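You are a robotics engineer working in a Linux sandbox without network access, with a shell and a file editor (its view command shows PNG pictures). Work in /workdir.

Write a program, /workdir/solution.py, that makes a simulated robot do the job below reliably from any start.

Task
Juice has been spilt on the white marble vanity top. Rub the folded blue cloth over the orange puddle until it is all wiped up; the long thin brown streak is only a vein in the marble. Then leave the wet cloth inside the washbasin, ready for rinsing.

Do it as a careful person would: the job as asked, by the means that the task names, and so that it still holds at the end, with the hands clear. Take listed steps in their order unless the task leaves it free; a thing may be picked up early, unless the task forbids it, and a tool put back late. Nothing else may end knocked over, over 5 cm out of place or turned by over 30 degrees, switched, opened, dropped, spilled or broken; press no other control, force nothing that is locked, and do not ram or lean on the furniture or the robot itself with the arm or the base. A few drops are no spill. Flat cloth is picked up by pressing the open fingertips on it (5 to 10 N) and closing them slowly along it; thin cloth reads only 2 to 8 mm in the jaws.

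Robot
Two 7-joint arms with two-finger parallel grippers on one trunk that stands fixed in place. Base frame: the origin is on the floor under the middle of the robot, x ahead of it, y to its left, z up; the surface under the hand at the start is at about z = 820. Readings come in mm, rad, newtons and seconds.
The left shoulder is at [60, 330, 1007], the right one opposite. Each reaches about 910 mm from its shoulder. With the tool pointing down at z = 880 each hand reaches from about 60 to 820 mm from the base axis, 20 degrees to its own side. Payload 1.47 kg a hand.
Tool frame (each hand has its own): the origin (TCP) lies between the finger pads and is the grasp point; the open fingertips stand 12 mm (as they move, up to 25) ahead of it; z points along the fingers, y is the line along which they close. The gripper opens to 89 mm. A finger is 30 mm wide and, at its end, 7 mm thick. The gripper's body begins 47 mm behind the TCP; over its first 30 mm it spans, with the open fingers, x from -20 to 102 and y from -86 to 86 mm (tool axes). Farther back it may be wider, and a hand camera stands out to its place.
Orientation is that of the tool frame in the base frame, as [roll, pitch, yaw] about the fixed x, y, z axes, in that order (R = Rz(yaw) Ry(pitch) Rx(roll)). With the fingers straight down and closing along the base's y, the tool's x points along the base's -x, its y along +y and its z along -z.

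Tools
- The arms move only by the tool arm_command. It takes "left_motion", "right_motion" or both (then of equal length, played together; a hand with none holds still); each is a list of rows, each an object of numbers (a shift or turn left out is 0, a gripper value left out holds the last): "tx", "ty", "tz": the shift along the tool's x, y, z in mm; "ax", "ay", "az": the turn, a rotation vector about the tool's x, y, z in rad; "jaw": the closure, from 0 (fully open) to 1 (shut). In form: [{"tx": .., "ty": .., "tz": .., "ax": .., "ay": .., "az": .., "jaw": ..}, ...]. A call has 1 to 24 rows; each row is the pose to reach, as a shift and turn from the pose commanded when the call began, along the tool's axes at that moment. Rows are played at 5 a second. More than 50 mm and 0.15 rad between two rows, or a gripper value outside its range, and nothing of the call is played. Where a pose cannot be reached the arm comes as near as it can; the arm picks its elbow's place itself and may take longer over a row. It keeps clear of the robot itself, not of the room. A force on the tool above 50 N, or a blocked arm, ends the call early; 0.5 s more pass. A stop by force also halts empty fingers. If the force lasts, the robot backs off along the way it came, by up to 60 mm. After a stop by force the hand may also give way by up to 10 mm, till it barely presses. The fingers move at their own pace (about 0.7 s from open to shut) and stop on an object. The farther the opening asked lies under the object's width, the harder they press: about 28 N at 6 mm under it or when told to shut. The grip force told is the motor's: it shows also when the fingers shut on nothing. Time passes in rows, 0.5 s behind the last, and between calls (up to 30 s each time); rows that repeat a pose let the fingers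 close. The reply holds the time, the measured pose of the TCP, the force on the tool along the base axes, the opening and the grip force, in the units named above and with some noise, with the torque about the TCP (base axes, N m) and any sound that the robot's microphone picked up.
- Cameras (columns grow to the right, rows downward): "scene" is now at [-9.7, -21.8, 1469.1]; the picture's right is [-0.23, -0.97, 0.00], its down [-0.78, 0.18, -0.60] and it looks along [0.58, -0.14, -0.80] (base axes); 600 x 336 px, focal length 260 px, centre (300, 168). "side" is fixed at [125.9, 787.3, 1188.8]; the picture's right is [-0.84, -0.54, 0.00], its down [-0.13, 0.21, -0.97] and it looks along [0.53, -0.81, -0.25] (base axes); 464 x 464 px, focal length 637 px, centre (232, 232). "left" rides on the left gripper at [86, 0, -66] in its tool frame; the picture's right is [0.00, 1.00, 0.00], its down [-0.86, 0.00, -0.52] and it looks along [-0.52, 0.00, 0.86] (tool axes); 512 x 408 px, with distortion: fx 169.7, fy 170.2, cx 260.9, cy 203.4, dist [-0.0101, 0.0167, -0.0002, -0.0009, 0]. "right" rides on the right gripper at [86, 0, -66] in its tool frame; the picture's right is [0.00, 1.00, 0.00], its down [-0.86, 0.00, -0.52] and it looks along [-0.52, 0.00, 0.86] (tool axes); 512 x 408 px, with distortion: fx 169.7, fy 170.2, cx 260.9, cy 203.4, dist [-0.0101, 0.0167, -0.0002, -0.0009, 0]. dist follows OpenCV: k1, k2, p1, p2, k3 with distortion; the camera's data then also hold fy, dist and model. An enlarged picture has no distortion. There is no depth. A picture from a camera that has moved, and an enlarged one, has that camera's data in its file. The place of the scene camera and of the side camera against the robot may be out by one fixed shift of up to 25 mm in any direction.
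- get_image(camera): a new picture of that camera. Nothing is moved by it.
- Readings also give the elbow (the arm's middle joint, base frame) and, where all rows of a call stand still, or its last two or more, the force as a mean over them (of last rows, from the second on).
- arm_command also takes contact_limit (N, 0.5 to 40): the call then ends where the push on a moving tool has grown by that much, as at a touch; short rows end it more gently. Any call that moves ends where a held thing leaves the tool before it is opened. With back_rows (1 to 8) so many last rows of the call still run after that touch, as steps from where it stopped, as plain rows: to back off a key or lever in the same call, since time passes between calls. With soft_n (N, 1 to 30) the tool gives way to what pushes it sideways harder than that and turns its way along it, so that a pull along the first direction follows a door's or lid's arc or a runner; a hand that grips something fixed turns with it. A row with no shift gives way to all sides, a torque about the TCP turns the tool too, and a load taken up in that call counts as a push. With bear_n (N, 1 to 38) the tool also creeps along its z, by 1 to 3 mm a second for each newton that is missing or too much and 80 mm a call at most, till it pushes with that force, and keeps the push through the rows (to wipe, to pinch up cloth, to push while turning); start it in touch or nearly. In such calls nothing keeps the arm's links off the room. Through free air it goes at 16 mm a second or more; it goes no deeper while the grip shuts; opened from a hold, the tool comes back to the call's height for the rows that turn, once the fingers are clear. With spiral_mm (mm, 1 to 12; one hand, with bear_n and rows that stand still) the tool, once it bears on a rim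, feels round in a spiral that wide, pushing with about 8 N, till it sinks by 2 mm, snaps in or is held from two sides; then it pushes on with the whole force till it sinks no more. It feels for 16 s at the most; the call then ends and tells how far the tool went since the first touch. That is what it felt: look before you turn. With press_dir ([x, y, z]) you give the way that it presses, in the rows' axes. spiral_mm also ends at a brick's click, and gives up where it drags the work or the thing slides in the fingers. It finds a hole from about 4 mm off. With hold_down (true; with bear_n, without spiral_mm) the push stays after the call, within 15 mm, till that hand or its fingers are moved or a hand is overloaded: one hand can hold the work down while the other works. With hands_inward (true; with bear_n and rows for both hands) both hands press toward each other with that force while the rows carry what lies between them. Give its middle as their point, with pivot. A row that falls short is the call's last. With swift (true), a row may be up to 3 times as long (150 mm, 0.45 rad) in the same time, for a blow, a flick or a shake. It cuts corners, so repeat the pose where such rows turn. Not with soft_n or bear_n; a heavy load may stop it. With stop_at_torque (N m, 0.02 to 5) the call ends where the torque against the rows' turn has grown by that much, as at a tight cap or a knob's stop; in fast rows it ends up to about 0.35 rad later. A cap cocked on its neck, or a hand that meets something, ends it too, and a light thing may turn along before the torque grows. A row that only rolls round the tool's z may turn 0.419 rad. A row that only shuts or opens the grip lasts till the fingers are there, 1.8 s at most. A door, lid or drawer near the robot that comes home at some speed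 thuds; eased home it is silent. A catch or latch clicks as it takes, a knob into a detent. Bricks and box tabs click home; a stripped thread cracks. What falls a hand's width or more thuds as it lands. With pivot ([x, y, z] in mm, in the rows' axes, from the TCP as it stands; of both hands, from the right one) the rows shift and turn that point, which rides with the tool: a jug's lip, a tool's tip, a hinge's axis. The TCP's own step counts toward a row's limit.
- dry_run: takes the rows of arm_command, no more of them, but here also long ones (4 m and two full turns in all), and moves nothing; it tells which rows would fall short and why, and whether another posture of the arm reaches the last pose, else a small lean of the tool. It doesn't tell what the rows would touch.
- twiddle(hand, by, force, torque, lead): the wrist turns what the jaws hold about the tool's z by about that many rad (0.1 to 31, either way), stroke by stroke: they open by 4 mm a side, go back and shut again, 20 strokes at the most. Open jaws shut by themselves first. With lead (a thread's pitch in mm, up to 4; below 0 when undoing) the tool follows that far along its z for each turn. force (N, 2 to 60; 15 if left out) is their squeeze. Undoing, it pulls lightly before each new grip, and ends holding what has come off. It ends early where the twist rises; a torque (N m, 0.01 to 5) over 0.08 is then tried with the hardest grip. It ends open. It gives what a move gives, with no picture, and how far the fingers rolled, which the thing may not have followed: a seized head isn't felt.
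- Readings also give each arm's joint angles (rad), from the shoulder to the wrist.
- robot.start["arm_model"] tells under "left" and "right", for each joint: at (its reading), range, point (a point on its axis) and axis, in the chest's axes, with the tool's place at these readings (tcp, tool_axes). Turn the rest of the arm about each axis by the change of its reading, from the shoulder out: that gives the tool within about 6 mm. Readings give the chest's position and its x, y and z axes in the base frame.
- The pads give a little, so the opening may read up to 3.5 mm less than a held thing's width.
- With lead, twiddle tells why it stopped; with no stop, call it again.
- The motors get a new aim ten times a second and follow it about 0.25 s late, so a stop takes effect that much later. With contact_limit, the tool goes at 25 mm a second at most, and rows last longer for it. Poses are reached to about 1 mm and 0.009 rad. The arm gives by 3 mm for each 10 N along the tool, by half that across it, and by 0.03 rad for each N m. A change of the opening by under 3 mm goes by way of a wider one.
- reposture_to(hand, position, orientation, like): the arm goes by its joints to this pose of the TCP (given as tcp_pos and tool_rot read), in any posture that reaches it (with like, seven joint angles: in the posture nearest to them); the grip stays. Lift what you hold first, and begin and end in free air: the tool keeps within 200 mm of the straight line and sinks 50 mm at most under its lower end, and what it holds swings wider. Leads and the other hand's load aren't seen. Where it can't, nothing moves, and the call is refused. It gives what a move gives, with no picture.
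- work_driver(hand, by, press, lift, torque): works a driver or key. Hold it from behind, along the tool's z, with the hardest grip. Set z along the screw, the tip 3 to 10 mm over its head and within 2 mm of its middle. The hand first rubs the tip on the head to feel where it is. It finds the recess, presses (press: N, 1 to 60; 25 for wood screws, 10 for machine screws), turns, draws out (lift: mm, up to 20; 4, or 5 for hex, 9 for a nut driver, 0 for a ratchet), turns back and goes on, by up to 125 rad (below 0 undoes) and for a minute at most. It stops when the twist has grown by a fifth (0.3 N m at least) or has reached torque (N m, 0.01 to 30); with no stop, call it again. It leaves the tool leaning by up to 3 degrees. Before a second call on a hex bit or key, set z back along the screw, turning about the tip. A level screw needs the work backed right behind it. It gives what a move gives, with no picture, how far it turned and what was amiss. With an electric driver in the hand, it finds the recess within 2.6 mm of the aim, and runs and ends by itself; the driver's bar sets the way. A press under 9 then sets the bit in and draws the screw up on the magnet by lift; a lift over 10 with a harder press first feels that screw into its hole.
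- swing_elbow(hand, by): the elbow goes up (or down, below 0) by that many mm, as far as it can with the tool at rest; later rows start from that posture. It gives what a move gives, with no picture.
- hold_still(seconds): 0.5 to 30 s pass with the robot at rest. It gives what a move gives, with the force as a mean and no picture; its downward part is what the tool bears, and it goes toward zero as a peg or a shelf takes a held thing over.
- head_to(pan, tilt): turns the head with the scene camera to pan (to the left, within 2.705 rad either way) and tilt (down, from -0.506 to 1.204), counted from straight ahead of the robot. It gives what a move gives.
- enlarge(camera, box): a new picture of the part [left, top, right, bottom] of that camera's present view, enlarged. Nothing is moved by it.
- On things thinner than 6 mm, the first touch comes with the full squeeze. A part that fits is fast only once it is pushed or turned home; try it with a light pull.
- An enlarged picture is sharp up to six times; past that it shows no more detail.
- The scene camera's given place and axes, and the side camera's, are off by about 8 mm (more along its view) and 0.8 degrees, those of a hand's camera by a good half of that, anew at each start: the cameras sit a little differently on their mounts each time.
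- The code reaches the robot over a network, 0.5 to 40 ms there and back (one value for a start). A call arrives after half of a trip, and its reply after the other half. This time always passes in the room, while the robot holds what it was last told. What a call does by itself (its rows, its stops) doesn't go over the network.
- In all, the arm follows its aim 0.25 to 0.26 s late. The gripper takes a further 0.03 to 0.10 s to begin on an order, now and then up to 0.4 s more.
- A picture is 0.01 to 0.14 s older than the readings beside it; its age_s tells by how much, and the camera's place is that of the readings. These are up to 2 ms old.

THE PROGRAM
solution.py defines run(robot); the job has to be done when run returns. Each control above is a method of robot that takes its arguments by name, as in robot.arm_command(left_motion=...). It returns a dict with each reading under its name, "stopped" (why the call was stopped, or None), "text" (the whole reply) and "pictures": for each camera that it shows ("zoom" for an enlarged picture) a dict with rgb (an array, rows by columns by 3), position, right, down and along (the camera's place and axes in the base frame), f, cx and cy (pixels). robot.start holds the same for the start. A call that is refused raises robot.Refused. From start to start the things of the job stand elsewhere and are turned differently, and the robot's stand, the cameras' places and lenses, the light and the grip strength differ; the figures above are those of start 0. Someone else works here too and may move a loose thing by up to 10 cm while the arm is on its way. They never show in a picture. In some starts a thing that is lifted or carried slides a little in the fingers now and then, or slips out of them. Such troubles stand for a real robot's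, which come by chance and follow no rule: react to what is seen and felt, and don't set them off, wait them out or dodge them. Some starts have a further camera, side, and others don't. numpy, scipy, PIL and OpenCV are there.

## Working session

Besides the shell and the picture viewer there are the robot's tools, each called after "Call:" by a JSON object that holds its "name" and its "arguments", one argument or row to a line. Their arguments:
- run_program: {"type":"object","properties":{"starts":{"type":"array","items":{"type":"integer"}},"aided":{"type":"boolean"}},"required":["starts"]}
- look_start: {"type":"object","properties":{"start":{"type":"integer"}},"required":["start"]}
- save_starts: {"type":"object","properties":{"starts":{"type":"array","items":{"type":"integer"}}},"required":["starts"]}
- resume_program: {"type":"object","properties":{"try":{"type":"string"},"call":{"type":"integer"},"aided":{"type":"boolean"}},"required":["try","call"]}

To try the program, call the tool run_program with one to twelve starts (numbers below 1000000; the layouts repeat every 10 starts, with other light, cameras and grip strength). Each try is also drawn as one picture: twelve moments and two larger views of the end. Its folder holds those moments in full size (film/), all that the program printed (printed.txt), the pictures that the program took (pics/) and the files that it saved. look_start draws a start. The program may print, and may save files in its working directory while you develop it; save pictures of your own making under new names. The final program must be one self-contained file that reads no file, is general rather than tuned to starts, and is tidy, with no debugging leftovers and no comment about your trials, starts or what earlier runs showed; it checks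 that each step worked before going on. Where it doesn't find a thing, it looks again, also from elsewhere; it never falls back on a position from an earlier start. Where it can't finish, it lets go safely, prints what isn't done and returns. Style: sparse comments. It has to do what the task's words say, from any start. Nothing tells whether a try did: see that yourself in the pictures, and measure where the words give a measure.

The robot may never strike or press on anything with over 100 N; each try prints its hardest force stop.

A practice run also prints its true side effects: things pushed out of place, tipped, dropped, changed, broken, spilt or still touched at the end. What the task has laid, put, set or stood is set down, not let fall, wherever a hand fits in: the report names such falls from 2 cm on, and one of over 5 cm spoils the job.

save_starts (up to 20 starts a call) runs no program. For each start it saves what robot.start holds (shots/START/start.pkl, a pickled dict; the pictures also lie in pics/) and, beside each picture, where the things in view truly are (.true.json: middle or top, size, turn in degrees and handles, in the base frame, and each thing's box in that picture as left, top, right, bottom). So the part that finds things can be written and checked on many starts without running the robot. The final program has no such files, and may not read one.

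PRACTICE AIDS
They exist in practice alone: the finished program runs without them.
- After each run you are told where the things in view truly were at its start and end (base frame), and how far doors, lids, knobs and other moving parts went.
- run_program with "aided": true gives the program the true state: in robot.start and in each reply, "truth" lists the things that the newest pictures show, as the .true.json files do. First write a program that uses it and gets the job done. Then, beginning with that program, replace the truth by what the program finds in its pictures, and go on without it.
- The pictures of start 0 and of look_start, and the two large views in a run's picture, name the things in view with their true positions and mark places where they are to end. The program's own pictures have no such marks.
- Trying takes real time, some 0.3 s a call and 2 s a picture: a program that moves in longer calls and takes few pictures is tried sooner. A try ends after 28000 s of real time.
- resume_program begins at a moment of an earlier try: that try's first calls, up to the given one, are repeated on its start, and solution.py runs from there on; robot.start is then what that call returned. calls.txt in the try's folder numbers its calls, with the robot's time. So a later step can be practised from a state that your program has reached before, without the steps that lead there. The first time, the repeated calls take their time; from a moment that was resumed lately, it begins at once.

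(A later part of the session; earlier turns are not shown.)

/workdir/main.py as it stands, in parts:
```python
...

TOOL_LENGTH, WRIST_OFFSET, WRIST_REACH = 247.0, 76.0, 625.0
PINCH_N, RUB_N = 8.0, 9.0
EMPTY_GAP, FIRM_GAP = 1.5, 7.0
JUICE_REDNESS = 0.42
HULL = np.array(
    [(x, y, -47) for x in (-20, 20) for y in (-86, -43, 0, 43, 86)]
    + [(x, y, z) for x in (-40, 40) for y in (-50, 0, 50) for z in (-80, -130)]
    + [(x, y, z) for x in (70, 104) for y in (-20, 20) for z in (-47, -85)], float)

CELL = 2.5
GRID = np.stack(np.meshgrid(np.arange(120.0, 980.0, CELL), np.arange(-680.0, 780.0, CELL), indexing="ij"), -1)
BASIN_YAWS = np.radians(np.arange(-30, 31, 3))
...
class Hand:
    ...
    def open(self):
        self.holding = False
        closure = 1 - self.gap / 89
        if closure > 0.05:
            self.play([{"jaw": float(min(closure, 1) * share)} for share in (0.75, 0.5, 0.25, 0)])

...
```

```bash
cd /workdir && python - <<'E'
s=open('main.py').read()
def rep(a,b):
    global s
    assert s.count(a)==1,(a,s.count(a)); s=s.replace(a,b)
rep('''TOOL_LENGTH, WRIST_OFFSET, WRIST_REACH = 247.0, 76.0, 625.0
PINCH_N, RUB_N = 8.0, 9.0
EMPTY_GAP, FIRM_GAP = 1.5, 7.0
JUICE_REDNESS = 0.42
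HULL = np.array(
''','''PINCH_N, RUB_N = 8.0, 9.0
EMPTY_GAP, FIRM_GAP = 1.5, 7.0
JUICE_REDNESS = 0.42

TOOL_LENGTH, WRIST_OFFSET, WRIST_REACH = 247.0, 76.0, 625.0
HULL = np.array(  # the gripper's body and camera, in tool axes
''')
rep('''CELL = 2.5
''','''CELL = 2.5  # maps of the top are arrays over GRID, in base x and y
''')
open('main.py','w').write(s)
E
grep -v '#DBG' main.py > solution.py && python -m py_compile solution.py && sed -n 1,45p solution.py; md5sum solution.py
```

```text
"""Wipe the juice off the vanity top with the cloth, then leave the cloth in the basin."""
from itertools import product

import cv2
import numpy as np
from scipy import ndimage as ndi
from scipy.signal import fftconvolve
from scipy.spatial.transform import Rotation

TOP_Z = 820.0
RIM_HALF = np.array([185.0, 250.0])
RIM_RISE, FLOOR_RISE, TAP_RISE = 125.0, 18.0, 310.0
CLOTH_RISE = 12.0
CARRY_Z = TOP_Z + RIM_RISE + 145

PINCH_N, RUB_N = 8.0, 9.0
EMPTY_GAP, FIRM_GAP = 1.5, 7.0
JUICE_REDNESS = 0.42

TOOL_LENGTH, WRIST_OFFSET, WRIST_REACH = 247.0, 76.0, 625.0
HULL = np.array(  # the gripper's body and camera, in tool axes
    [(x, y, -47) for x in (-20, 20) for y in (-86, -43, 0, 43, 86)]
    + [(x, y, z) for x in (-40, 40) for y in (-50, 0, 50) for z in (-80, -130)]
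    + [(x, y, z) for x in (70, 104) for y in (-20, 20) for z in (-47, -85)], float)

CELL = 2.5  # maps of the top are arrays over GRID, in base x and y
GRID = np.stack(np.meshgrid(np.arange(120.0, 980.0, CELL), np.arange(-680.0, 780.0, CELL), indexing="ij"), -1)
BASIN_YAWS = np.radians(np.arange(-30, 31, 3))


class Stuck(Exception):
    """The job cannot go on."""


class Slipped(Stuck):
    """The cloth is no longer between the fingers."""


# ---- geometry ----

def unit(angle):
    return np.array([np.cos(angle), np.sin(angle)])


def wrap(angle):
3ecaa2230f2a1c12b396b54e4b361e5f  solution.py
```

Call:
{"name": "run_program", "arguments": {
  "starts": [1200,3711,5422,7133,8844,10555,22266,33977,45688,57399,618401,902348]
}}

```text
start 1200: the program ran to its end; ended at 91 s after 50 calls; force stops 0; side effects: none; picture: runs/015_start1200/film.png
truly, at the start (base frame, mm): microfibre cloth middle [695.0, 254.0, 827.0]; basin bowl top [740.0, -190.0, 838.0], turned -90.0 degrees; right vanity drawer middle [416.0, -278.0, 732.0], slid to 0.0 (shut 0.0, open 300.0); middle vanity drawer middle [417.0, 260.0, 733.0], slid to 0.0 (shut 0.0, open 300.0)
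truly, at the end (base frame, mm): microfibre cloth middle [737.0, -186.0, 860.0]; basin bowl top [740.0, -190.0, 838.0], turned -90.0 degrees; right vanity drawer middle [416.0, -278.0, 732.0], slid to 0.0 (shut 0.0, open 300.0); middle vanity drawer middle [417.0, 260.0, 733.0], slid to 0.0 (shut 0.0, open 300.0); nail brush middle [500.0, 611.0, 837.0], turned -90.0 degrees
truly, parts that move: right vanity drawer slides from 0 (shut) to 300 (open) mm: 0 at the start, 0 to 0 on the way, 0 at the end; middle vanity drawer slides from 0 (shut) to 300 (open) mm: 0 at the start, 0 to 0 on the way, 0 at the end; tap lever turns from 0 (shut) to 24 (open) degrees: -0 at the start, -0 to -0 on the way, -0 at the end; tap temperature collar turns from -45 (shut) to 45 (open) degrees: -0 at the start, -0 to -0 on the way, -0 at the end
Done: the juice is wiped up and the cloth lies in the basin.

start 3711: the program ran to its end; ended at 96 s after 56 calls; force stops 0; side effects: none; picture: runs/015_start3711/film.png
truly, at the start (base frame, mm): microfibre cloth middle [595.0, 204.0, 827.0]; basin bowl top [640.0, -240.0, 838.0], turned -90.0 degrees; middle vanity drawer middle [317.0, 210.0, 733.0], slid to 0.0 (shut 0.0, open 300.0); nail brush middle [309.0, 450.0, 837.0], turned -90.0 degrees; right vanity drawer middle [316.0, -329.0, 732.0], slid to 0.0 (shut 0.0, open 300.0)
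truly, at the end (base frame, mm): microfibre cloth middle [637.0, -222.0, 861.0]; basin bowl top [640.0, -240.0, 838.0], turned -90.0 degrees; nail brush middle [309.0, 450.0, 837.0], turned -90.0 degrees; right vanity drawer middle [316.0, -329.0, 732.0], slid to 0.0 (shut 0.0, open 300.0); middle vanity drawer middle [317.0, 210.0, 733.0], slid to 0.0 (shut 0.0, open 300.0)
truly, parts that move: middle vanity drawer slides from 0 (shut) to 300 (open) mm: 0 at the start, 0 to 0 on the way, 0 at the end; right vanity drawer slides from 0 (shut) to 300 (open) mm: 0 at the start, 0 to 0 on the way, 0 at the end; tap lever turns from 0 (shut) to 24 (open) degrees: -0 at the start, -0 to -0 on the way, -0 at the end; tap temperature collar turns from -45 (shut) to 45 (open) degrees: -0 at the start, -0 to -0 on the way, -0 at the end; spray trigger turns from 0 (shut) to 24 (open) degrees: -0 at the start, -0 to -0 on the way, -0 at the end
Done: the juice is wiped up and the cloth lies in the basin.

start 5422: the program ran to its end; ended at 99 s after 55 calls; force stops 0; side effects: none; picture: runs/015_start5422/film.png
truly, at the start (base frame, mm): microfibre cloth middle [595.0, 254.0, 827.0]; basin bowl top [640.0, -190.0, 838.0], turned -90.0 degrees; middle vanity drawer middle [317.0, 260.0, 733.0], slid to 0.0 (shut 0.0, open 300.0); right vanity drawer middle [316.0, -279.0, 732.0], slid to 0.0 (shut 0.0, open 300.0)
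truly, at the end (base frame, mm): microfibre cloth middle [647.0, -170.0, 858.0]; basin bowl top [640.0, -190.0, 838.0], turned -90.0 degrees; right vanity drawer middle [316.0, -279.0, 732.0], slid to 0.0 (shut 0.0, open 300.0); middle vanity drawer middle [317.0, 260.0, 733.0], slid to 0.0 (shut 0.0, open 300.0)
truly, parts that move: middle vanity drawer slides from 0 (shut) to 300 (open) mm: 0 at the start, 0 to 0 on the way, 0 at the end; right vanity drawer slides from 0 (shut) to 300 (open) mm: 0 at the start, 0 to 0 on the way, 0 at the end; demister key slides from 0 (shut) to 2 (open) mm: -0 at the start, -0 to -0 on the way, -0 at the end; mirror light key slides from 0 (shut) to 2 (open) mm: -0 at the start, -0 to -0 on the way, -0 at the end; spray trigger turns from 0 (shut) to 24 (open) degrees: -0 at the start, -0 to -0 on the way, -0 at the end
Done: the juice is wiped up and the cloth lies in the basin.

start 7133: the program ran to its end; ended at 97 s after 55 calls; force stops 0; side effects: none; picture: runs/015_start7133/film.png
truly, at the start (base frame, mm): microfibre cloth middle [645.0, 204.0, 827.0]; basin bowl top [690.0, -240.0, 838.0], turned -90.0 degrees; right vanity drawer middle [366.0, -329.0, 732.0], slid to 0.0 (shut 0.0, open 300.0); middle vanity drawer middle [367.0, 210.0, 733.0], slid to 0.0 (shut 0.0, open 300.0); nail brush middle [509.0, 450.0, 837.0], turned -90.0 degrees
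truly, at the end (base frame, mm): microfibre cloth middle [691.0, -225.0, 860.0]; basin bowl top [690.0, -240.0, 838.0], turned -90.0 degrees; nail brush middle [509.0, 450.0, 837.0], turned -90.0 degrees; right vanity drawer middle [366.0, -329.0, 732.0], slid to 0.0 (shut 0.0, open 300.0); middle vanity drawer middle [367.0, 210.0, 733.0], slid to 0.0 (shut 0.0, open 300.0)
truly, parts that move: right vanity drawer slides from 0 (shut) to 300 (open) mm: 0 at the start, 0 to 0 on the way, 0 at the end; middle vanity drawer slides from 0 (shut) to 300 (open) mm: 0 at the start, 0 to 0 on the way, 0 at the end; tap temperature collar turns from -45 (shut) to 45 (open) degrees: -0 at the start, -0 to -0 on the way, -0 at the end; spray trigger turns from 0 (shut) to 24 (open) degrees: -0 at the start, -0 to -0 on the way, -0 at the end
Done: the juice is wiped up and the cloth lies in the basin.

start 8844: the program ran to its end; ended at 96 s after 57 calls; force stops 0; side effects: none; picture: runs/015_start8844/film.png
truly, at the start (base frame, mm): microfibre cloth middle [645.0, 204.0, 827.0]; basin bowl top [690.0, -240.0, 838.0], turned -90.0 degrees; middle vanity drawer middle [367.0, 210.0, 733.0], slid to 0.0 (shut 0.0, open 300.0); nail brush middle [450.0, 552.0, 837.0], turned -90.0 degrees; right vanity drawer middle [366.0, -329.0, 732.0], slid to 0.0 (shut 0.0, open 300.0)
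truly, at the end (base frame, mm): microfibre cloth middle [685.0, -227.0, 858.0]; nail brush middle [450.0, 552.0, 837.0], turned -90.0 degrees; right vanity drawer middle [366.0, -329.0, 732.0], slid to 0.0 (shut 0.0, open 300.0); middle vanity drawer middle [367.0, 210.0, 733.0], slid to 0.0 (shut 0.0, open 300.0)
truly, parts that move: middle vanity drawer slides from 0 (shut) to 300 (open) mm: 0 at the start, 0 to 0 on the way, 0 at the end; right vanity drawer slides from 0 (shut) to 300 (open) mm: 0 at the start, 0 to 0 on the way, 0 at the end; tap lever turns from 0 (shut) to 24 (open) degrees: -0 at the start, -0 to -0 on the way, -0 at the end; tap temperature collar turns from -45 (shut) to 45 (open) degrees: -0 at the start, -0 to -0 on the way, -0 at the end; spray trigger turns from 0 (shut) to 24 (open) degrees: -0 at the start, -0 to -0 on the way, -0 at the end
Done: the juice is wiped up and the cloth lies in the basin.

start 10555: the program ran to its end; ended at 96 s after 54 calls; force stops 0; side effects: none; picture: runs/015_start10555/film.png
truly, at the start (base frame, mm): microfibre cloth middle [645.0, 204.0, 827.0]; basin bowl top [690.0, -240.0, 838.0], turned -90.0 degrees; middle vanity drawer middle [367.0, 210.0, 733.0], slid to 0.0 (shut 0.0, open 300.0); nail brush middle [535.0, 450.0, 837.0], turned -90.0 degrees; right vanity drawer middle [366.0, -329.0, 732.0], slid to 0.0 (shut 0.0, open 300.0)
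truly, at the end (base frame, mm): microfibre cloth middle [695.0, -229.0, 859.0]; basin bowl top [690.0, -240.0, 838.0], turned -90.0 degrees; nail brush middle [535.0, 450.0, 837.0], turned -90.0 degrees; right vanity drawer middle [366.0, -329.0, 732.0], slid to 0.0 (shut 0.0, open 300.0); middle vanity drawer middle [367.0, 210.0, 733.0], slid to 0.0 (shut 0.0, open 300.0)
truly, parts that move: middle vanity drawer slides from 0 (shut) to 300 (open) mm: 0 at the start, 0 to 0 on the way, 0 at the end; right vanity drawer slides from 0 (shut) to 300 (open) mm: 0 at the start, 0 to 0 on the way, 0 at the end; tap lever turns from 0 (shut) to 24 (open) degrees: -0 at the start, -0 to -0 on the way, -0 at the end; spray trigger turns from 0 (shut) to 24 (open) degrees: -0 at the start, -0 to -0 on the way, -0 at the end
Done: the juice is wiped up and the cloth lies in the basin.

start 22266: the program ran to its end; ended at 96 s after 54 calls; force stops 0; side effects: none; picture: runs/015_start22266/film.png
truly, at the start (base frame, mm): microfibre cloth middle [645.0, 204.0, 827.0]; basin bowl top [690.0, -240.0, 838.0], turned -90.0 degrees; nail brush middle [450.0, 390.0, 837.0], turned -90.0 degrees; right vanity drawer middle [366.0, -329.0, 732.0], slid to 0.0 (shut 0.0, open 300.0); middle vanity drawer middle [367.0, 210.0, 733.0], slid to 0.0 (shut 0.0, open 300.0)
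truly, at the end (base frame, mm): microfibre cloth middle [691.0, -244.0, 859.0]; basin bowl top [690.0, -240.0, 838.0], turned -90.0 degrees; nail brush middle [450.0, 390.0, 837.0], turned -90.0 degrees; right vanity drawer middle [366.0, -329.0, 732.0], slid to 0.0 (shut 0.0, open 300.0); middle vanity drawer middle [367.0, 210.0, 733.0], slid to 0.0 (shut 0.0, open 300.0)
truly, parts that move: right vanity drawer slides from 0 (shut) to 300 (open) mm: 0 at the start, 0 to 0 on the way, 0 at the end; middle vanity drawer slides from 0 (shut) to 300 (open) mm: 0 at the start, 0 to 0 on the way, 0 at the end; tap lever turns from 0 (shut) to 24 (open) degrees: -0 at the start, -0 to -0 on the way, -0 at the end; tap temperature collar turns from -45 (shut) to 45 (open) degrees: -0 at the start, -0 to -0 on the way, -0 at the end; spray trigger turns from 0 (shut) to 24 (open) degrees: -0 at the start, -0 to -0 on the way, -0 at the end
Done: the juice is wiped up and the cloth lies in the basin.

start 33977: the program ran to its end; ended at 95 s after 54 calls; force stops 0; side effects: none; picture: runs/015_start33977/film.png
truly, at the start (base frame, mm): microfibre cloth middle [645.0, 204.0, 827.0]; basin bowl top [690.0, -240.0, 838.0], turned -90.0 degrees; middle vanity drawer middle [367.0, 210.0, 733.0], slid to 0.0 (shut 0.0, open 300.0); nail brush middle [406.0, 450.0, 837.0], turned -90.0 degrees; right vanity drawer middle [366.0, -328.0, 732.0], slid to 0.0 (shut 0.0, open 300.0)
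truly, at the end (base frame, mm): microfibre cloth middle [687.0, -230.0, 862.0]; basin bowl top [690.0, -240.0, 838.0], turned -90.0 degrees; nail brush middle [406.0, 450.0, 837.0], turned -90.0 degrees; right vanity drawer middle [366.0, -328.0, 732.0], slid to 0.0 (shut 0.0, open 300.0); middle vanity drawer middle [367.0, 210.0, 733.0], slid to 0.0 (shut 0.0, open 300.0)
truly, parts that move: middle vanity drawer slides from 0 (shut) to 300 (open) mm: 0 at the start, 0 to 0 on the way, 0 at the end; right vanity drawer slides from 0 (shut) to 300 (open) mm: 0 at the start, 0 to 0 on the way, 0 at the end; tap lever turns from 0 (shut) to 24 (open) degrees: -0 at the start, -0 to -0 on the way, -0 at the end; tap temperature collar turns from -45 (shut) to 45 (open) degrees: -0 at the start, -0 to -0 on the way, -0 at the end; spray trigger turns from 0 (shut) to 24 (open) degrees: -0 at the start, -0 to -0 on the way, -0 at the end
Done: the juice is wiped up and the cloth lies in the basin.

start 45688: the program ran to its end; ended at 96 s after 55 calls; force stops 0; side effects: none; picture: runs/015_start45688/film.png
truly, at the start (base frame, mm): microfibre cloth middle [695.0, 254.0, 827.0]; basin bowl top [740.0, -190.0, 838.0], turned -90.0 degrees; nail brush middle [500.0, 408.0, 837.0], turned -90.0 degrees; middle vanity drawer middle [417.0, 260.0, 733.0], slid to 0.0 (shut 0.0, open 300.0); right vanity drawer middle [416.0, -279.0, 732.0], slid to 0.0 (shut 0.0, open 300.0)
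truly, at the end (base frame, mm): microfibre cloth middle [737.0, -178.0, 859.0]; basin bowl top [740.0, -190.0, 838.0], turned -90.0 degrees; nail brush middle [500.0, 408.0, 837.0], turned -90.0 degrees; right vanity drawer middle [416.0, -279.0, 732.0], slid to 0.0 (shut 0.0, open 300.0); middle vanity drawer middle [417.0, 260.0, 733.0], slid to 0.0 (shut 0.0, open 300.0)
truly, parts that move: middle vanity drawer slides from 0 (shut) to 300 (open) mm: 0 at the start, 0 to 0 on the way, 0 at the end; right vanity drawer slides from 0 (shut) to 300 (open) mm: 0 at the start, 0 to 0 on the way, 0 at the end; tap lever turns from 0 (shut) to 24 (open) degrees: -0 at the start, -0 to -0 on the way, -0 at the end
Done: the juice is wiped up and the cloth lies in the basin.

start 57399: the program ran to its end; ended at 95 s after 55 calls; force stops 0; side effects: none; picture: runs/015_start57399/film.png
truly, at the start (base frame, mm): microfibre cloth middle [595.0, 154.0, 827.0]; basin bowl top [640.0, -290.0, 838.0], turned -90.0 degrees; right vanity drawer middle [316.0, -379.0, 732.0], slid to 0.0 (shut 0.0, open 300.0); middle vanity drawer middle [317.0, 160.0, 733.0], slid to 0.0 (shut 0.0, open 300.0); nail brush middle [236.0, 400.0, 837.0], turned -90.0 degrees; tap lever middle [850.0, -272.0, 1093.0], turned to -0.0 degrees (shut 0.0, open 24.0)
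truly, at the end (base frame, mm): microfibre cloth middle [646.0, -290.0, 859.0]; basin bowl top [640.0, -290.0, 838.0], turned -90.0 degrees; nail brush middle [236.0, 400.0, 837.0], turned -90.0 degrees; right vanity drawer middle [316.0, -379.0, 732.0], slid to 0.0 (shut 0.0, open 300.0); middle vanity drawer middle [317.0, 160.0, 733.0], slid to 0.0 (shut 0.0, open 300.0)
truly, parts that move: right vanity drawer slides from 0 (shut) to 300 (open) mm: 0 at the start, 0 to 0 on the way, 0 at the end; middle vanity drawer slides from 0 (shut) to 300 (open) mm: 0 at the start, 0 to 0 on the way, 0 at the end; tap lever turns from 0 (shut) to 24 (open) degrees: -0 at the start, -0 to -0 on the way, -0 at the end; tap temperature collar turns from -45 (shut) to 45 (open) degrees: -0 at the start, -0 to -0 on the way, -0 at the end
Done: the juice is wiped up and the cloth lies in the basin.

start 618401: the program ran to its end; ended at 94 s after 52 calls; force stops 0; side effects: none; picture: runs/015_start618401/film.png
truly, at the start (base frame, mm): microfibre cloth middle [595.0, 204.0, 827.0]; basin bowl top [640.0, -240.0, 838.0], turned -90.0 degrees; middle vanity drawer middle [317.0, 210.0, 733.0], slid to 0.0 (shut 0.0, open 300.0); nail brush middle [309.0, 450.0, 837.0], turned -90.0 degrees; right vanity drawer middle [316.0, -329.0, 732.0], slid to 0.0 (shut 0.0, open 300.0)
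truly, at the end (base frame, mm): microfibre cloth middle [641.0, -224.0, 860.0]; basin bowl top [640.0, -240.0, 838.0], turned -90.0 degrees; nail brush middle [309.0, 450.0, 837.0], turned -90.0 degrees; right vanity drawer middle [316.0, -329.0, 732.0], slid to 0.0 (shut 0.0, open 300.0); middle vanity drawer middle [317.0, 210.0, 733.0], slid to 0.0 (shut 0.0, open 300.0)
truly, parts that move: middle vanity drawer slides from 0 (shut) to 300 (open) mm: 0 at the start, 0 to 0 on the way, 0 at the end; right vanity drawer slides from 0 (shut) to 300 (open) mm: 0 at the start, 0 to 0 on the way, 0 at the end; tap lever turns from 0 (shut) to 24 (open) degrees: -0 at the start, -0 to -0 on the way, -0 at the end; tap temperature collar turns from -45 (shut) to 45 (open) degrees: -0 at the start, -0 to -0 on the way, -0 at the end; spray trigger turns from 0 (shut) to 24 (open) degrees: -0 at the start, -0 to -0 on the way, -0 at the end
Done: the juice is wiped up and the cloth lies in the basin.

start 902348: the program ran to its end; ended at 96 s after 53 calls; force stops 0; side effects: none; picture: runs/015_start902348/film.png
truly, at the start (base frame, mm): microfibre cloth middle [695.0, 254.0, 827.0]; basin bowl top [740.0, -190.0, 838.0], turned -90.0 degrees; nail brush middle [500.0, 408.0, 837.0], turned -90.0 degrees; middle vanity drawer middle [417.0, 260.0, 733.0], slid to 0.0 (shut 0.0, open 300.0); right vanity drawer middle [416.0, -279.0, 732.0], slid to 0.0 (shut 0.0, open 300.0)
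truly, at the end (base frame, mm): microfibre cloth middle [745.0, -187.0, 859.0]; basin bowl top [740.0, -190.0, 838.0], turned -90.0 degrees; nail brush middle [500.0, 408.0, 837.0], turned -90.0 degrees; right vanity drawer middle [416.0, -279.0, 732.0], slid to 0.0 (shut 0.0, open 300.0); middle vanity drawer middle [417.0, 260.0, 733.0], slid to 0.0 (shut 0.0, open 300.0)
truly, parts that move: middle vanity drawer slides from 0 (shut) to 300 (open) mm: 0 at the start, 0 to 0 on the way, 0 at the end; right vanity drawer slides from 0 (shut) to 300 (open) mm: 0 at the start, 0 to 0 on the way, 0 at the end; spray trigger turns from 0 (shut) to 24 (open) degrees: -0 at the start, -0 to -0 on the way, -0 at the end
Done: the juice is wiped up and the cloth lies in the basin.
```

```bash
cd /workdir; python - <<'E'
import glob
from PIL import Image, ImageDraw
ds=sorted(glob.glob('runs/015_*'))
sh=Image.new('RGB',(1590,4*297)); zs=Image.new('RGB',(1560,6*215))
for k,d in enumerate(ds):
    i=Image.open(sorted(glob.glob(d+'/film/*.png'))[-1]).convert('RGB').resize((530,297),Image.LANCZOS)
    ImageDraw.Draw(i).text((3,3),d[9:],fill=(255,255,0)); sh.paste(i,(k%3*530,k//3*297))
    fs=sorted(glob.glob(d+'/pics/*zoom.png')); print(d,len(fs))
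    for n,f in enumerate((fs[0],fs[-1])):
        z=Image.open(f).convert('RGB').resize((260,215),Image.LANCZOS); ImageDraw.Draw(z).text((3,3),d[9:]+(' before',' after')[n],fill=(255,255,0)); zs.paste(z,((k%3*2+n)*260,k//3*215))
sh.save('my/ends.png'); zs.crop((0,0,1560,860)).save('my/zooms.png')
E
```

```text
runs/015_start10555 2
runs/015_start1200 2
runs/015_start22266 2
runs/015_start33977 2
runs/015_start3711 2
runs/015_start45688 2
runs/015_start5422 2
runs/015_start57399 2
runs/015_start618401 2
runs/015_start7133 2
runs/015_start8844 2
runs/015_start902348 2
```

View /workdir/my/ends.png

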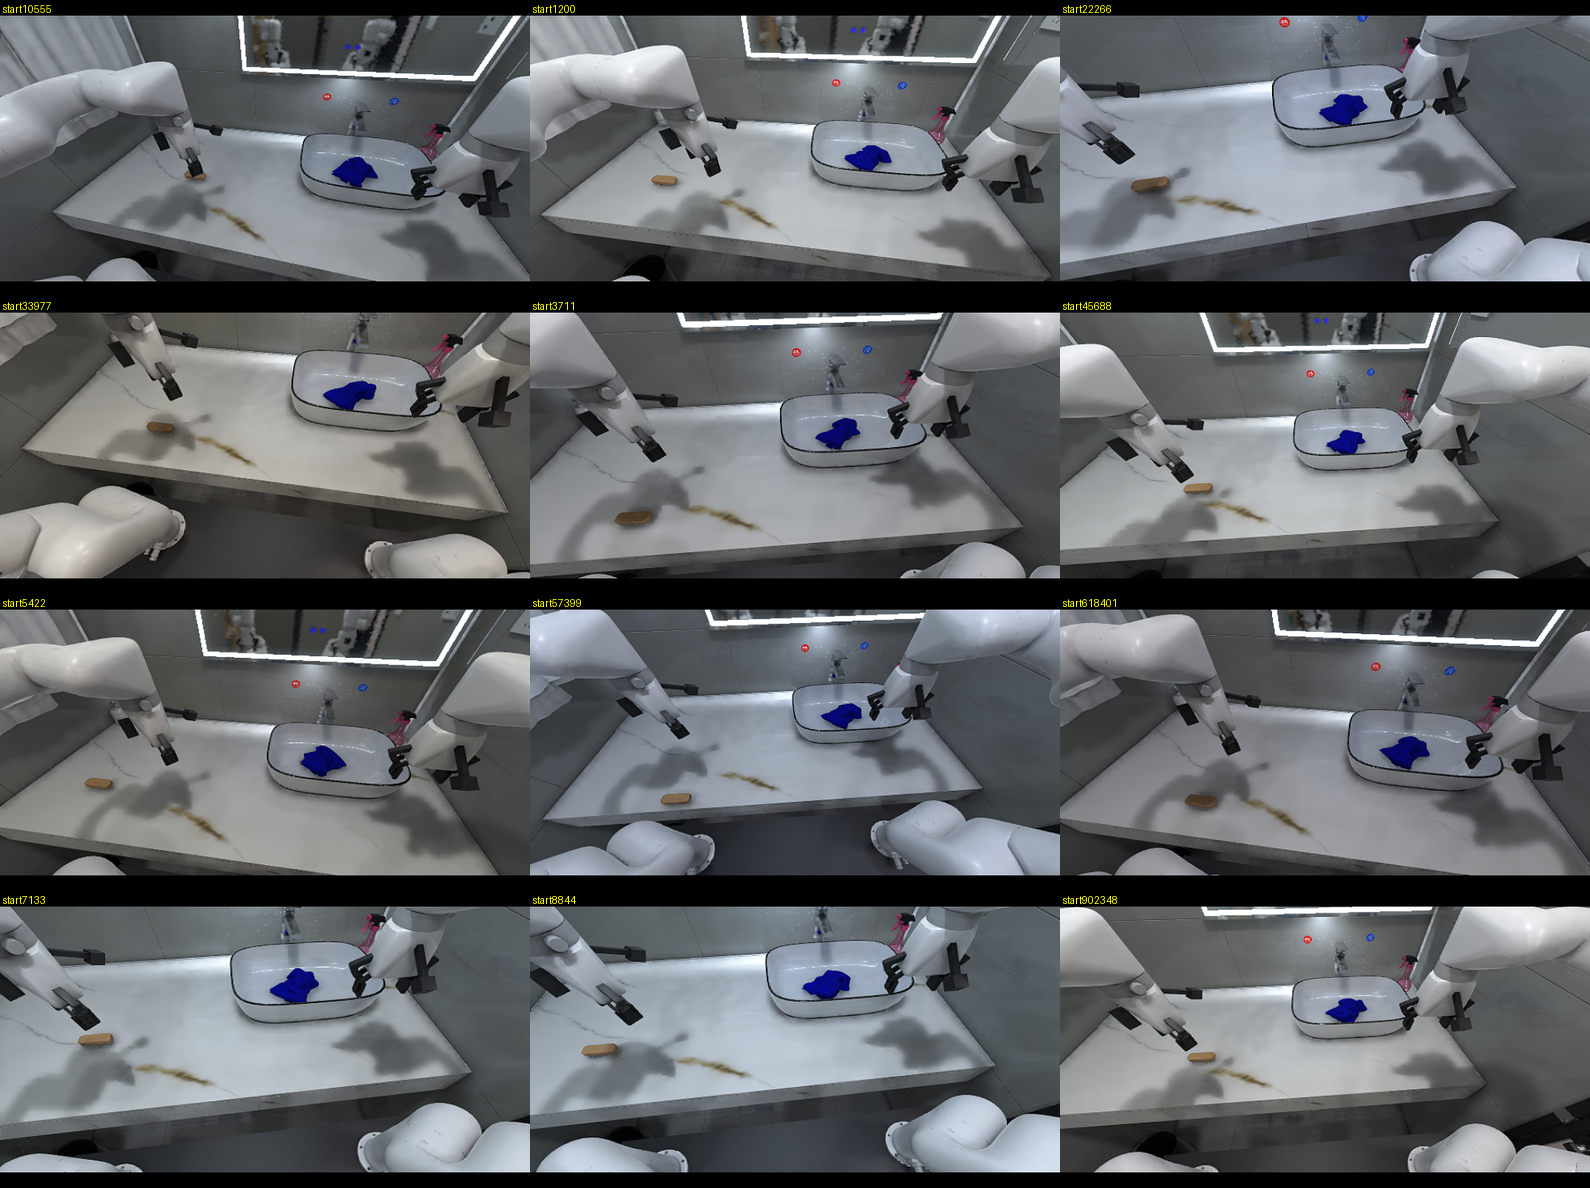

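View /workdir/my/zooms.png

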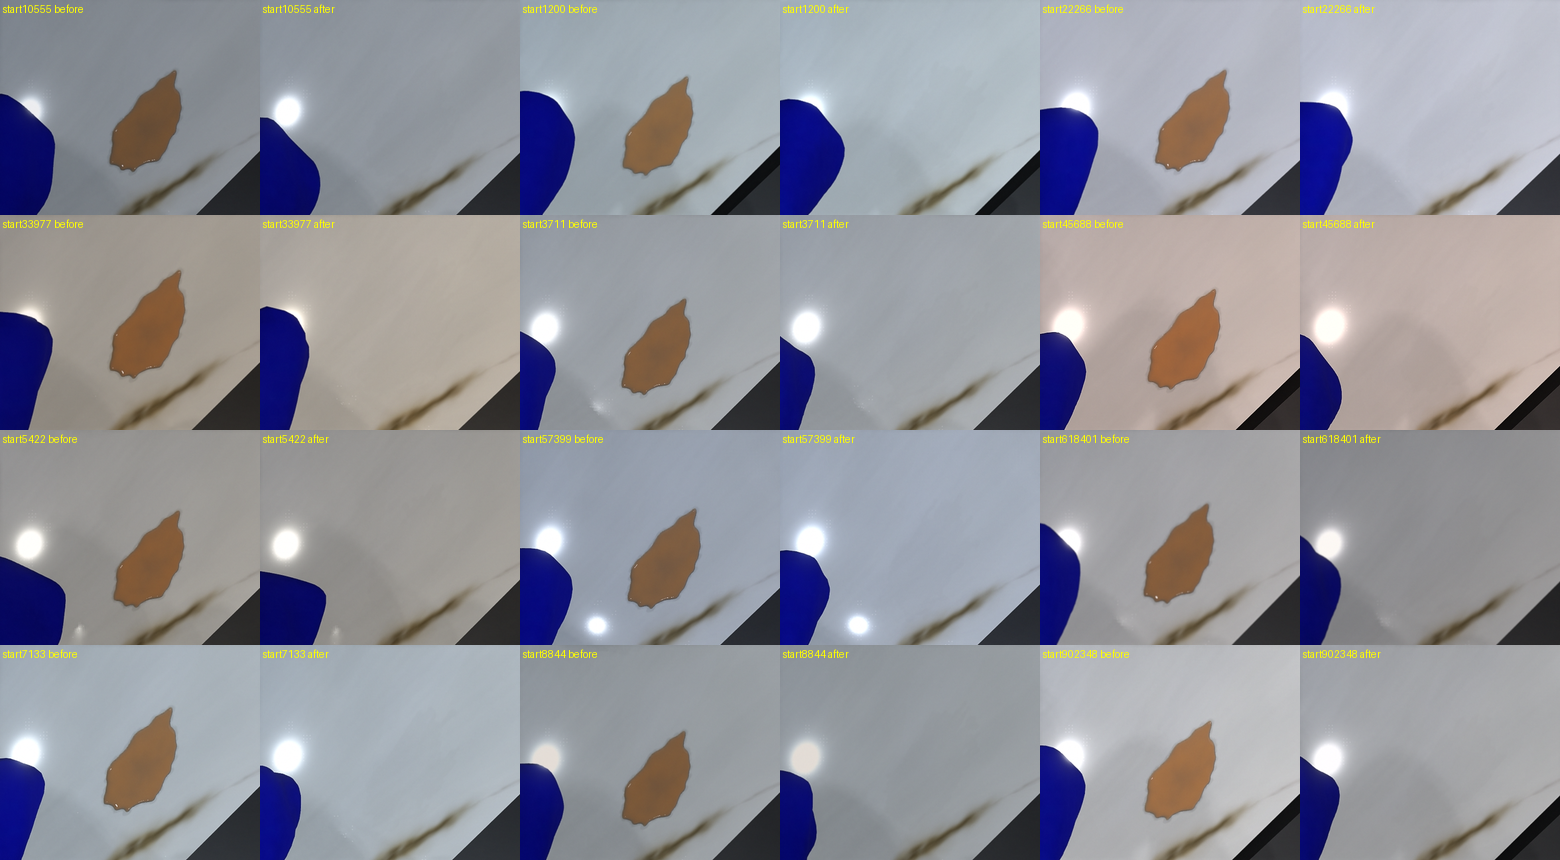

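Call:
{"name": "run_program", "arguments": {
  "starts": [310,4771,92832,150993,263154,374215,485376,596437,707598,818659,929710,333332]
}}

```text
start 310: the program ran to its end; ended at 95 s after 54 calls; force stops 0; side effects: none; picture: runs/016_start310/film.png
truly, at the start (base frame, mm): microfibre cloth middle [695.0, 254.0, 827.0]; basin bowl top [740.0, -190.0, 838.0], turned -90.0 degrees; right vanity drawer middle [416.0, -279.0, 732.0], slid to 0.0 (shut 0.0, open 300.0); middle vanity drawer middle [417.0, 260.0, 733.0], slid to 0.0 (shut 0.0, open 300.0)
truly, at the end (base frame, mm): microfibre cloth middle [740.0, -181.0, 861.0]; basin bowl top [740.0, -190.0, 838.0], turned -90.0 degrees; right vanity drawer middle [416.0, -279.0, 732.0], slid to 0.0 (shut 0.0, open 300.0); middle vanity drawer middle [417.0, 260.0, 733.0], slid to 0.0 (shut 0.0, open 300.0); nail brush middle [500.0, 611.0, 837.0], turned -90.0 degrees
truly, parts that move: right vanity drawer slides from 0 (shut) to 300 (open) mm: 0 at the start, 0 to 0 on the way, 0 at the end; middle vanity drawer slides from 0 (shut) to 300 (open) mm: 0 at the start, 0 to 0 on the way, 0 at the end; tap lever turns from 0 (shut) to 24 (open) degrees: -0 at the start, -0 to -0 on the way, -0 at the end; tap temperature collar turns from -45 (shut) to 45 (open) degrees: -0 at the start, -0 to -0 on the way, -0 at the end; spray trigger turns from 0 (shut) to 24 (open) degrees: -0 at the start, -0 to -0 on the way, -0 at the end
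Done: the juice is wiped up and the cloth lies in the basin.

start 4771: the program ran to its end; ended at 97 s after 54 calls; force stops 0; side effects: none; picture: runs/016_start4771/film.png
truly, at the start (base frame, mm): microfibre cloth middle [595.0, 204.0, 827.0]; basin bowl top [640.0, -240.0, 838.0], turned -90.0 degrees; middle vanity drawer middle [317.0, 210.0, 733.0], slid to 0.0 (shut 0.0, open 300.0); nail brush middle [309.0, 450.0, 837.0], turned -90.0 degrees; right vanity drawer middle [316.0, -329.0, 732.0], slid to 0.0 (shut 0.0, open 300.0)
truly, at the end (base frame, mm): microfibre cloth middle [636.0, -229.0, 860.0]; basin bowl top [640.0, -240.0, 838.0], turned -90.0 degrees; nail brush middle [309.0, 450.0, 837.0], turned -90.0 degrees; right vanity drawer middle [316.0, -329.0, 732.0], slid to 0.0 (shut 0.0, open 300.0); middle vanity drawer middle [317.0, 210.0, 733.0], slid to 0.0 (shut 0.0, open 300.0)
truly, parts that move: middle vanity drawer slides from 0 (shut) to 300 (open) mm: 0 at the start, 0 to 0 on the way, 0 at the end; right vanity drawer slides from 0 (shut) to 300 (open) mm: 0 at the start, 0 to 0 on the way, 0 at the end; tap lever turns from 0 (shut) to 24 (open) degrees: -0 at the start, -0 to -0 on the way, -0 at the end; tap temperature collar turns from -45 (shut) to 45 (open) degrees: -0 at the start, -0 to -0 on the way, -0 at the end; demister key slides from 0 (shut) to 2 (open) mm: -0 at the start, -0 to -0 on the way, -0 at the end; mirror light key slides from 0 (shut) to 2 (open) mm: -0 at the start, -0 to -0 on the way, -0 at the end; spray trigger turns from 0 (shut) to 24 (open) degrees: -0 at the start, -0 to -0 on the way, -0 at the end
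Done: the juice is wiped up and the cloth lies in the basin.

start 92832: the program ran to its end; ended at 94 s after 51 calls; force stops 0; side effects: none; picture: runs/016_start92832/film.png
truly, at the start (base frame, mm): microfibre cloth middle [595.0, 254.0, 827.0]; basin bowl top [640.0, -190.0, 838.0], turned -90.0 degrees; middle vanity drawer middle [317.0, 260.0, 733.0], slid to 0.0 (shut 0.0, open 300.0); right vanity drawer middle [316.0, -278.0, 732.0], slid to 0.0 (shut 0.0, open 300.0)
truly, at the end (base frame, mm): microfibre cloth middle [634.0, -177.0, 861.0]; basin bowl top [640.0, -190.0, 838.0], turned -90.0 degrees; right vanity drawer middle [316.0, -278.0, 732.0], slid to 0.0 (shut 0.0, open 300.0); middle vanity drawer middle [317.0, 260.0, 733.0], slid to 0.0 (shut 0.0, open 300.0)
truly, parts that move: middle vanity drawer slides from 0 (shut) to 300 (open) mm: 0 at the start, 0 to 0 on the way, 0 at the end; right vanity drawer slides from 0 (shut) to 300 (open) mm: 0 at the start, 0 to 0 on the way, 0 at the end; demister key slides from 0 (shut) to 2 (open) mm: -0 at the start, -0 to -0 on the way, -0 at the end; mirror light key slides from 0 (shut) to 2 (open) mm: -0 at the start, -0 to -0 on the way, -0 at the end; spray trigger turns from 0 (shut) to 24 (open) degrees: -0 at the start, -0 to -0 on the way, -0 at the end
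Done: the juice is wiped up and the cloth lies in the basin.

start 150993: the program ran to its end; ended at 96 s after 53 calls; force stops 0; side effects: none; picture: runs/016_start150993/film.png
truly, at the start (base frame, mm): microfibre cloth middle [645.0, 204.0, 827.0]; basin bowl top [690.0, -240.0, 838.0], turned -90.0 degrees; right vanity drawer middle [366.0, -329.0, 732.0], slid to 0.0 (shut 0.0, open 300.0); middle vanity drawer middle [367.0, 210.0, 733.0], slid to 0.0 (shut 0.0, open 300.0); nail brush middle [509.0, 450.0, 837.0], turned -90.0 degrees
truly, at the end (base frame, mm): microfibre cloth middle [690.0, -230.0, 860.0]; basin bowl top [690.0, -240.0, 838.0], turned -90.0 degrees; nail brush middle [509.0, 450.0, 837.0], turned -90.0 degrees; right vanity drawer middle [366.0, -329.0, 732.0], slid to 0.0 (shut 0.0, open 300.0); middle vanity drawer middle [367.0, 210.0, 733.0], slid to 0.0 (shut 0.0, open 300.0)
truly, parts that move: right vanity drawer slides from 0 (shut) to 300 (open) mm: 0 at the start, 0 to 0 on the way, 0 at the end; middle vanity drawer slides from 0 (shut) to 300 (open) mm: 0 at the start, 0 to 0 on the way, 0 at the end; tap lever turns from 0 (shut) to 24 (open) degrees: -0 at the start, -0 to -0 on the way, -0 at the end; tap temperature collar turns from -45 (shut) to 45 (open) degrees: -0 at the start, -0 to -0 on the way, -0 at the end; spray trigger turns from 0 (shut) to 24 (open) degrees: -0 at the start, -0 to -0 on the way, -0 at the end
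Done: the juice is wiped up and the cloth lies in the basin.

start 263154: the program ran to its end; ended at 93 s after 52 calls; force stops 0; side effects: none; picture: runs/016_start263154/film.png
truly, at the start (base frame, mm): microfibre cloth middle [645.0, 204.0, 827.0]; basin bowl top [690.0, -240.0, 838.0], turned -90.0 degrees; middle vanity drawer middle [367.0, 210.0, 733.0], slid to 0.0 (shut 0.0, open 300.0); nail brush middle [450.0, 552.0, 837.0], turned -90.0 degrees; right vanity drawer middle [366.0, -328.0, 732.0], slid to 0.0 (shut 0.0, open 300.0)
truly, at the end (base frame, mm): microfibre cloth middle [689.0, -233.0, 861.0]; basin bowl top [690.0, -240.0, 838.0], turned -90.0 degrees; nail brush middle [450.0, 552.0, 837.0], turned -90.0 degrees; right vanity drawer middle [366.0, -328.0, 732.0], slid to 0.0 (shut 0.0, open 300.0); middle vanity drawer middle [367.0, 210.0, 733.0], slid to 0.0 (shut 0.0, open 300.0)
truly, parts that move: middle vanity drawer slides from 0 (shut) to 300 (open) mm: 0 at the start, 0 to 0 on the way, 0 at the end; right vanity drawer slides from 0 (shut) to 300 (open) mm: 0 at the start, 0 to 0 on the way, 0 at the end; tap lever turns from 0 (shut) to 24 (open) degrees: -0 at the start, -0 to -0 on the way, -0 at the end; tap temperature collar turns from -45 (shut) to 45 (open) degrees: -0 at the start, -0 to -0 on the way, -0 at the end; spray trigger turns from 0 (shut) to 24 (open) degrees: -0 at the start, -0 to -0 on the way, -0 at the end
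Done: the juice is wiped up and the cloth lies in the basin.

start 374215: the program ran to its end; ended at 94 s after 50 calls; force stops 0; side effects: none; picture: runs/016_start374215/film.png
truly, at the start (base frame, mm): microfibre cloth middle [645.0, 204.0, 827.0]; basin bowl top [690.0, -240.0, 838.0], turned -90.0 degrees; middle vanity drawer middle [367.0, 210.0, 733.0], slid to 0.0 (shut 0.0, open 300.0); nail brush middle [535.0, 450.0, 837.0], turned -90.0 degrees
truly, at the end (base frame, mm): microfibre cloth middle [690.0, -251.0, 858.0]; basin bowl top [690.0, -240.0, 838.0], turned -90.0 degrees; nail brush middle [535.0, 450.0, 837.0], turned -90.0 degrees; middle vanity drawer middle [367.0, 210.0, 733.0], slid to 0.0 (shut 0.0, open 300.0)
truly, parts that move: middle vanity drawer slides from 0 (shut) to 300 (open) mm: 0 at the start, 0 to 0 on the way, 0 at the end; tap lever turns from 0 (shut) to 24 (open) degrees: -0 at the start, -0 to -0 on the way, -0 at the end; spray trigger turns from 0 (shut) to 24 (open) degrees: -0 at the start, -0 to -0 on the way, -0 at the end
Done: the juice is wiped up and the cloth lies in the basin.

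start 485376: the program ran to its end; ended at 97 s after 53 calls; force stops 0; side effects: none; picture: runs/016_start485376/film.png
truly, at the start (base frame, mm): microfibre cloth middle [645.0, 204.0, 827.0]; basin bowl top [690.0, -240.0, 838.0], turned -90.0 degrees; nail brush middle [450.0, 390.0, 837.0], turned -90.0 degrees; middle vanity drawer middle [367.0, 210.0, 733.0], slid to 0.0 (shut 0.0, open 300.0); right vanity drawer middle [366.0, -328.0, 732.0], slid to 0.0 (shut 0.0, open 300.0)
truly, at the end (base frame, mm): microfibre cloth middle [686.0, -240.0, 861.0]; basin bowl top [690.0, -240.0, 838.0], turned -90.0 degrees; nail brush middle [450.0, 390.0, 837.0], turned -90.0 degrees; right vanity drawer middle [366.0, -328.0, 732.0], slid to 0.0 (shut 0.0, open 300.0); middle vanity drawer middle [367.0, 210.0, 733.0], slid to 0.0 (shut 0.0, open 300.0)
truly, parts that move: middle vanity drawer slides from 0 (shut) to 300 (open) mm: 0 at the start, 0 to 0 on the way, 0 at the end; right vanity drawer slides from 0 (shut) to 300 (open) mm: 0 at the start, 0 to 0 on the way, 0 at the end; tap lever turns from 0 (shut) to 24 (open) degrees: -0 at the start, -0 to -0 on the way, -0 at the end; tap temperature collar turns from -45 (shut) to 45 (open) degrees: -0 at the start, -0 to -0 on the way, -0 at the end; spray trigger turns from 0 (shut) to 24 (open) degrees: -0 at the start, -0 to -0 on the way, -0 at the end
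Done: the juice is wiped up and the cloth lies in the basin.

start 596437: the program ran to its end; ended at 96 s after 53 calls; force stops 0; side effects: none; picture: runs/016_start596437/film.png
truly, at the start (base frame, mm): microfibre cloth middle [645.0, 204.0, 827.0]; basin bowl top [690.0, -240.0, 838.0], turned -90.0 degrees; middle vanity drawer middle [367.0, 210.0, 733.0], slid to 0.0 (shut 0.0, open 300.0); nail brush middle [406.0, 450.0, 837.0], turned -90.0 degrees; right vanity drawer middle [366.0, -328.0, 732.0], slid to 0.0 (shut 0.0, open 300.0)
truly, at the end (base frame, mm): microfibre cloth middle [696.0, -228.0, 860.0]; basin bowl top [690.0, -240.0, 838.0], turned -90.0 degrees; nail brush middle [406.0, 450.0, 837.0], turned -90.0 degrees; right vanity drawer middle [366.0, -328.0, 732.0], slid to 0.0 (shut 0.0, open 300.0); middle vanity drawer middle [367.0, 210.0, 733.0], slid to 0.0 (shut 0.0, open 300.0); fan switch middle [277.0, -640.0, 1392.0], turned to -5.0 degrees (shut -5.0, open 5.0); light switch middle [239.0, -640.0, 1392.0], turned to 5.0 degrees (shut -5.0, open 5.0)
truly, parts that move: middle vanity drawer slides from 0 (shut) to 300 (open) mm: 0 at the start, 0 to 0 on the way, 0 at the end; right vanity drawer slides from 0 (shut) to 300 (open) mm: 0 at the start, 0 to 0 on the way, 0 at the end; fan switch turns from -5 (shut) to 5 (open) degrees: -5 at the start, -5 to -5 on the way, -5 at the end; light switch turns from -5 (shut) to 5 (open) degrees: 5 at the start, 5 to 5 on the way, 5 at the end; tap lever turns from 0 (shut) to 24 (open) degrees: -0 at the start, -0 to -0 on the way, -0 at the end; tap temperature collar turns from -45 (shut) to 45 (open) degrees: -0 at the start, -0 to -0 on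 the way, -0 at the end; spray trigger turns from 0 (shut) to 24 (open) degrees: -0 at the start, -0 to -0 on the way, -0 at the end
Done: the juice is wiped up and the cloth lies in the basin.

start 707598: the program ran to its end; ended at 96 s after 53 calls; force stops 0; side effects: none; picture: runs/016_start707598/film.png
truly, at the start (base frame, mm): microfibre cloth middle [695.0, 254.0, 827.0]; basin bowl top [740.0, -190.0, 838.0], turned -90.0 degrees; nail brush middle [500.0, 408.0, 837.0], turned -90.0 degrees; middle vanity drawer middle [417.0, 260.0, 733.0], slid to 0.0 (shut 0.0, open 300.0); right vanity drawer middle [416.0, -278.0, 732.0], slid to 0.0 (shut 0.0, open 300.0)
truly, at the end (base frame, mm): microfibre cloth middle [737.0, -186.0, 860.0]; basin bowl top [740.0, -190.0, 838.0], turned -90.0 degrees; nail brush middle [500.0, 408.0, 837.0], turned -90.0 degrees; right vanity drawer middle [416.0, -278.0, 732.0], slid to 0.0 (shut 0.0, open 300.0); middle vanity drawer middle [417.0, 260.0, 733.0], slid to 0.0 (shut 0.0, open 300.0)
truly, parts that move: middle vanity drawer slides from 0 (shut) to 300 (open) mm: 0 at the start, 0 to 0 on the way, 0 at the end; right vanity drawer slides from 0 (shut) to 300 (open) mm: 0 at the start, 0 to 0 on the way, 0 at the end; tap lever turns from 0 (shut) to 24 (open) degrees: -0 at the start, -0 to -0 on the way, -0 at the end; tap temperature collar turns from -45 (shut) to 45 (open) degrees: -0 at the start, -0 to -0 on the way, -0 at the end; spray trigger turns from 0 (shut) to 24 (open) degrees: -0 at the start, -0 to -0 on the way, -0 at the end
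Done: the juice is wiped up and the cloth lies in the basin.

start 818659: the program ran to its end; ended at 95 s after 55 calls; force stops 0; side effects: none; picture: runs/016_start818659/film.png
truly, at the start (base frame, mm): microfibre cloth middle [595.0, 154.0, 827.0]; basin bowl top [640.0, -290.0, 838.0], turned -90.0 degrees; middle vanity drawer middle [317.0, 160.0, 733.0], slid to 0.0 (shut 0.0, open 300.0); nail brush middle [236.0, 400.0, 837.0], turned -90.0 degrees; right vanity drawer middle [316.0, -378.0, 732.0], slid to 0.0 (shut 0.0, open 300.0)
truly, at the end (base frame, mm): microfibre cloth middle [640.0, -287.0, 861.0]; nail brush middle [236.0, 400.0, 837.0], turned -90.0 degrees; right vanity drawer middle [316.0, -378.0, 732.0], slid to 0.0 (shut 0.0, open 300.0); middle vanity drawer middle [317.0, 160.0, 733.0], slid to 0.0 (shut 0.0, open 300.0)
truly, parts that move: middle vanity drawer slides from 0 (shut) to 300 (open) mm: 0 at the start, 0 to 0 on the way, 0 at the end; right vanity drawer slides from 0 (shut) to 300 (open) mm: 0 at the start, 0 to 0 on the way, 0 at the end; tap lever turns from 0 (shut) to 24 (open) degrees: -0 at the start, -0 to -0 on the way, -0 at the end; tap temperature collar turns from -45 (shut) to 45 (open) degrees: -0 at the start, -0 to -0 on the way, -0 at the end; spray trigger turns from 0 (shut) to 24 (open) degrees: -0 at the start, -0 to -0 on the way, -0 at the end
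Done: the juice is wiped up and the cloth lies in the basin.

start 929710: the program ran to its end; ended at 91 s after 49 calls; force stops 0; side effects: none; picture: runs/016_start929710/film.png
truly, at the start (base frame, mm): microfibre cloth middle [695.0, 254.0, 827.0]; basin bowl top [740.0, -190.0, 838.0], turned -90.0 degrees; middle vanity drawer middle [417.0, 260.0, 733.0], slid to 0.0 (shut 0.0, open 300.0); right vanity drawer middle [416.0, -279.0, 732.0], slid to 0.0 (shut 0.0, open 300.0)
truly, at the end (base frame, mm): microfibre cloth middle [738.0, -184.0, 858.0]; basin bowl top [740.0, -190.0, 838.0], turned -90.0 degrees; right vanity drawer middle [416.0, -279.0, 732.0], slid to 0.0 (shut 0.0, open 300.0); middle vanity drawer middle [417.0, 260.0, 733.0], slid to 0.0 (shut 0.0, open 300.0); nail brush middle [500.0, 611.0, 837.0], turned -90.0 degrees
truly, parts that move: middle vanity drawer slides from 0 (shut) to 300 (open) mm: 0 at the start, 0 to 0 on the way, 0 at the end; right vanity drawer slides from 0 (shut) to 300 (open) mm: 0 at the start, 0 to 0 on the way, 0 at the end
Done: the juice is wiped up and the cloth lies in the basin.

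start 333332: the program ran to its end; ended at 95 s after 53 calls; force stops 0; side effects: none; picture: runs/016_start333332/film.png
truly, at the start (base frame, mm): microfibre cloth middle [595.0, 254.0, 827.0]; basin bowl top [640.0, -190.0, 838.0], turned -90.0 degrees; middle vanity drawer middle [317.0, 260.0, 733.0], slid to 0.0 (shut 0.0, open 300.0); right vanity drawer middle [316.0, -279.0, 732.0], slid to 0.0 (shut 0.0, open 300.0)
truly, at the end (base frame, mm): microfibre cloth middle [616.0, -174.0, 860.0]; basin bowl top [640.0, -190.0, 838.0], turned -90.0 degrees; right vanity drawer middle [316.0, -279.0, 732.0], slid to 0.0 (shut 0.0, open 300.0); middle vanity drawer middle [317.0, 260.0, 733.0], slid to 0.0 (shut 0.0, open 300.0)
truly, parts that move: middle vanity drawer slides from 0 (shut) to 300 (open) mm: 0 at the start, 0 to 0 on the way, 0 at the end; right vanity drawer slides from 0 (shut) to 300 (open) mm: 0 at the start, 0 to 0 on the way, 0 at the end; tap lever turns from 0 (shut) to 24 (open) degrees: -0 at the start, -0 to -0 on the way, -0 at the end; tap temperature collar turns from -45 (shut) to 45 (open) degrees: -0 at the start, -0 to -0 on the way, -0 at the end; spray trigger turns from 0 (shut) to 24 (open) degrees: -0 at the start, -0 to -0 on the way, -0 at the end
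Done: the juice is wiped up and the cloth lies in the basin.
```

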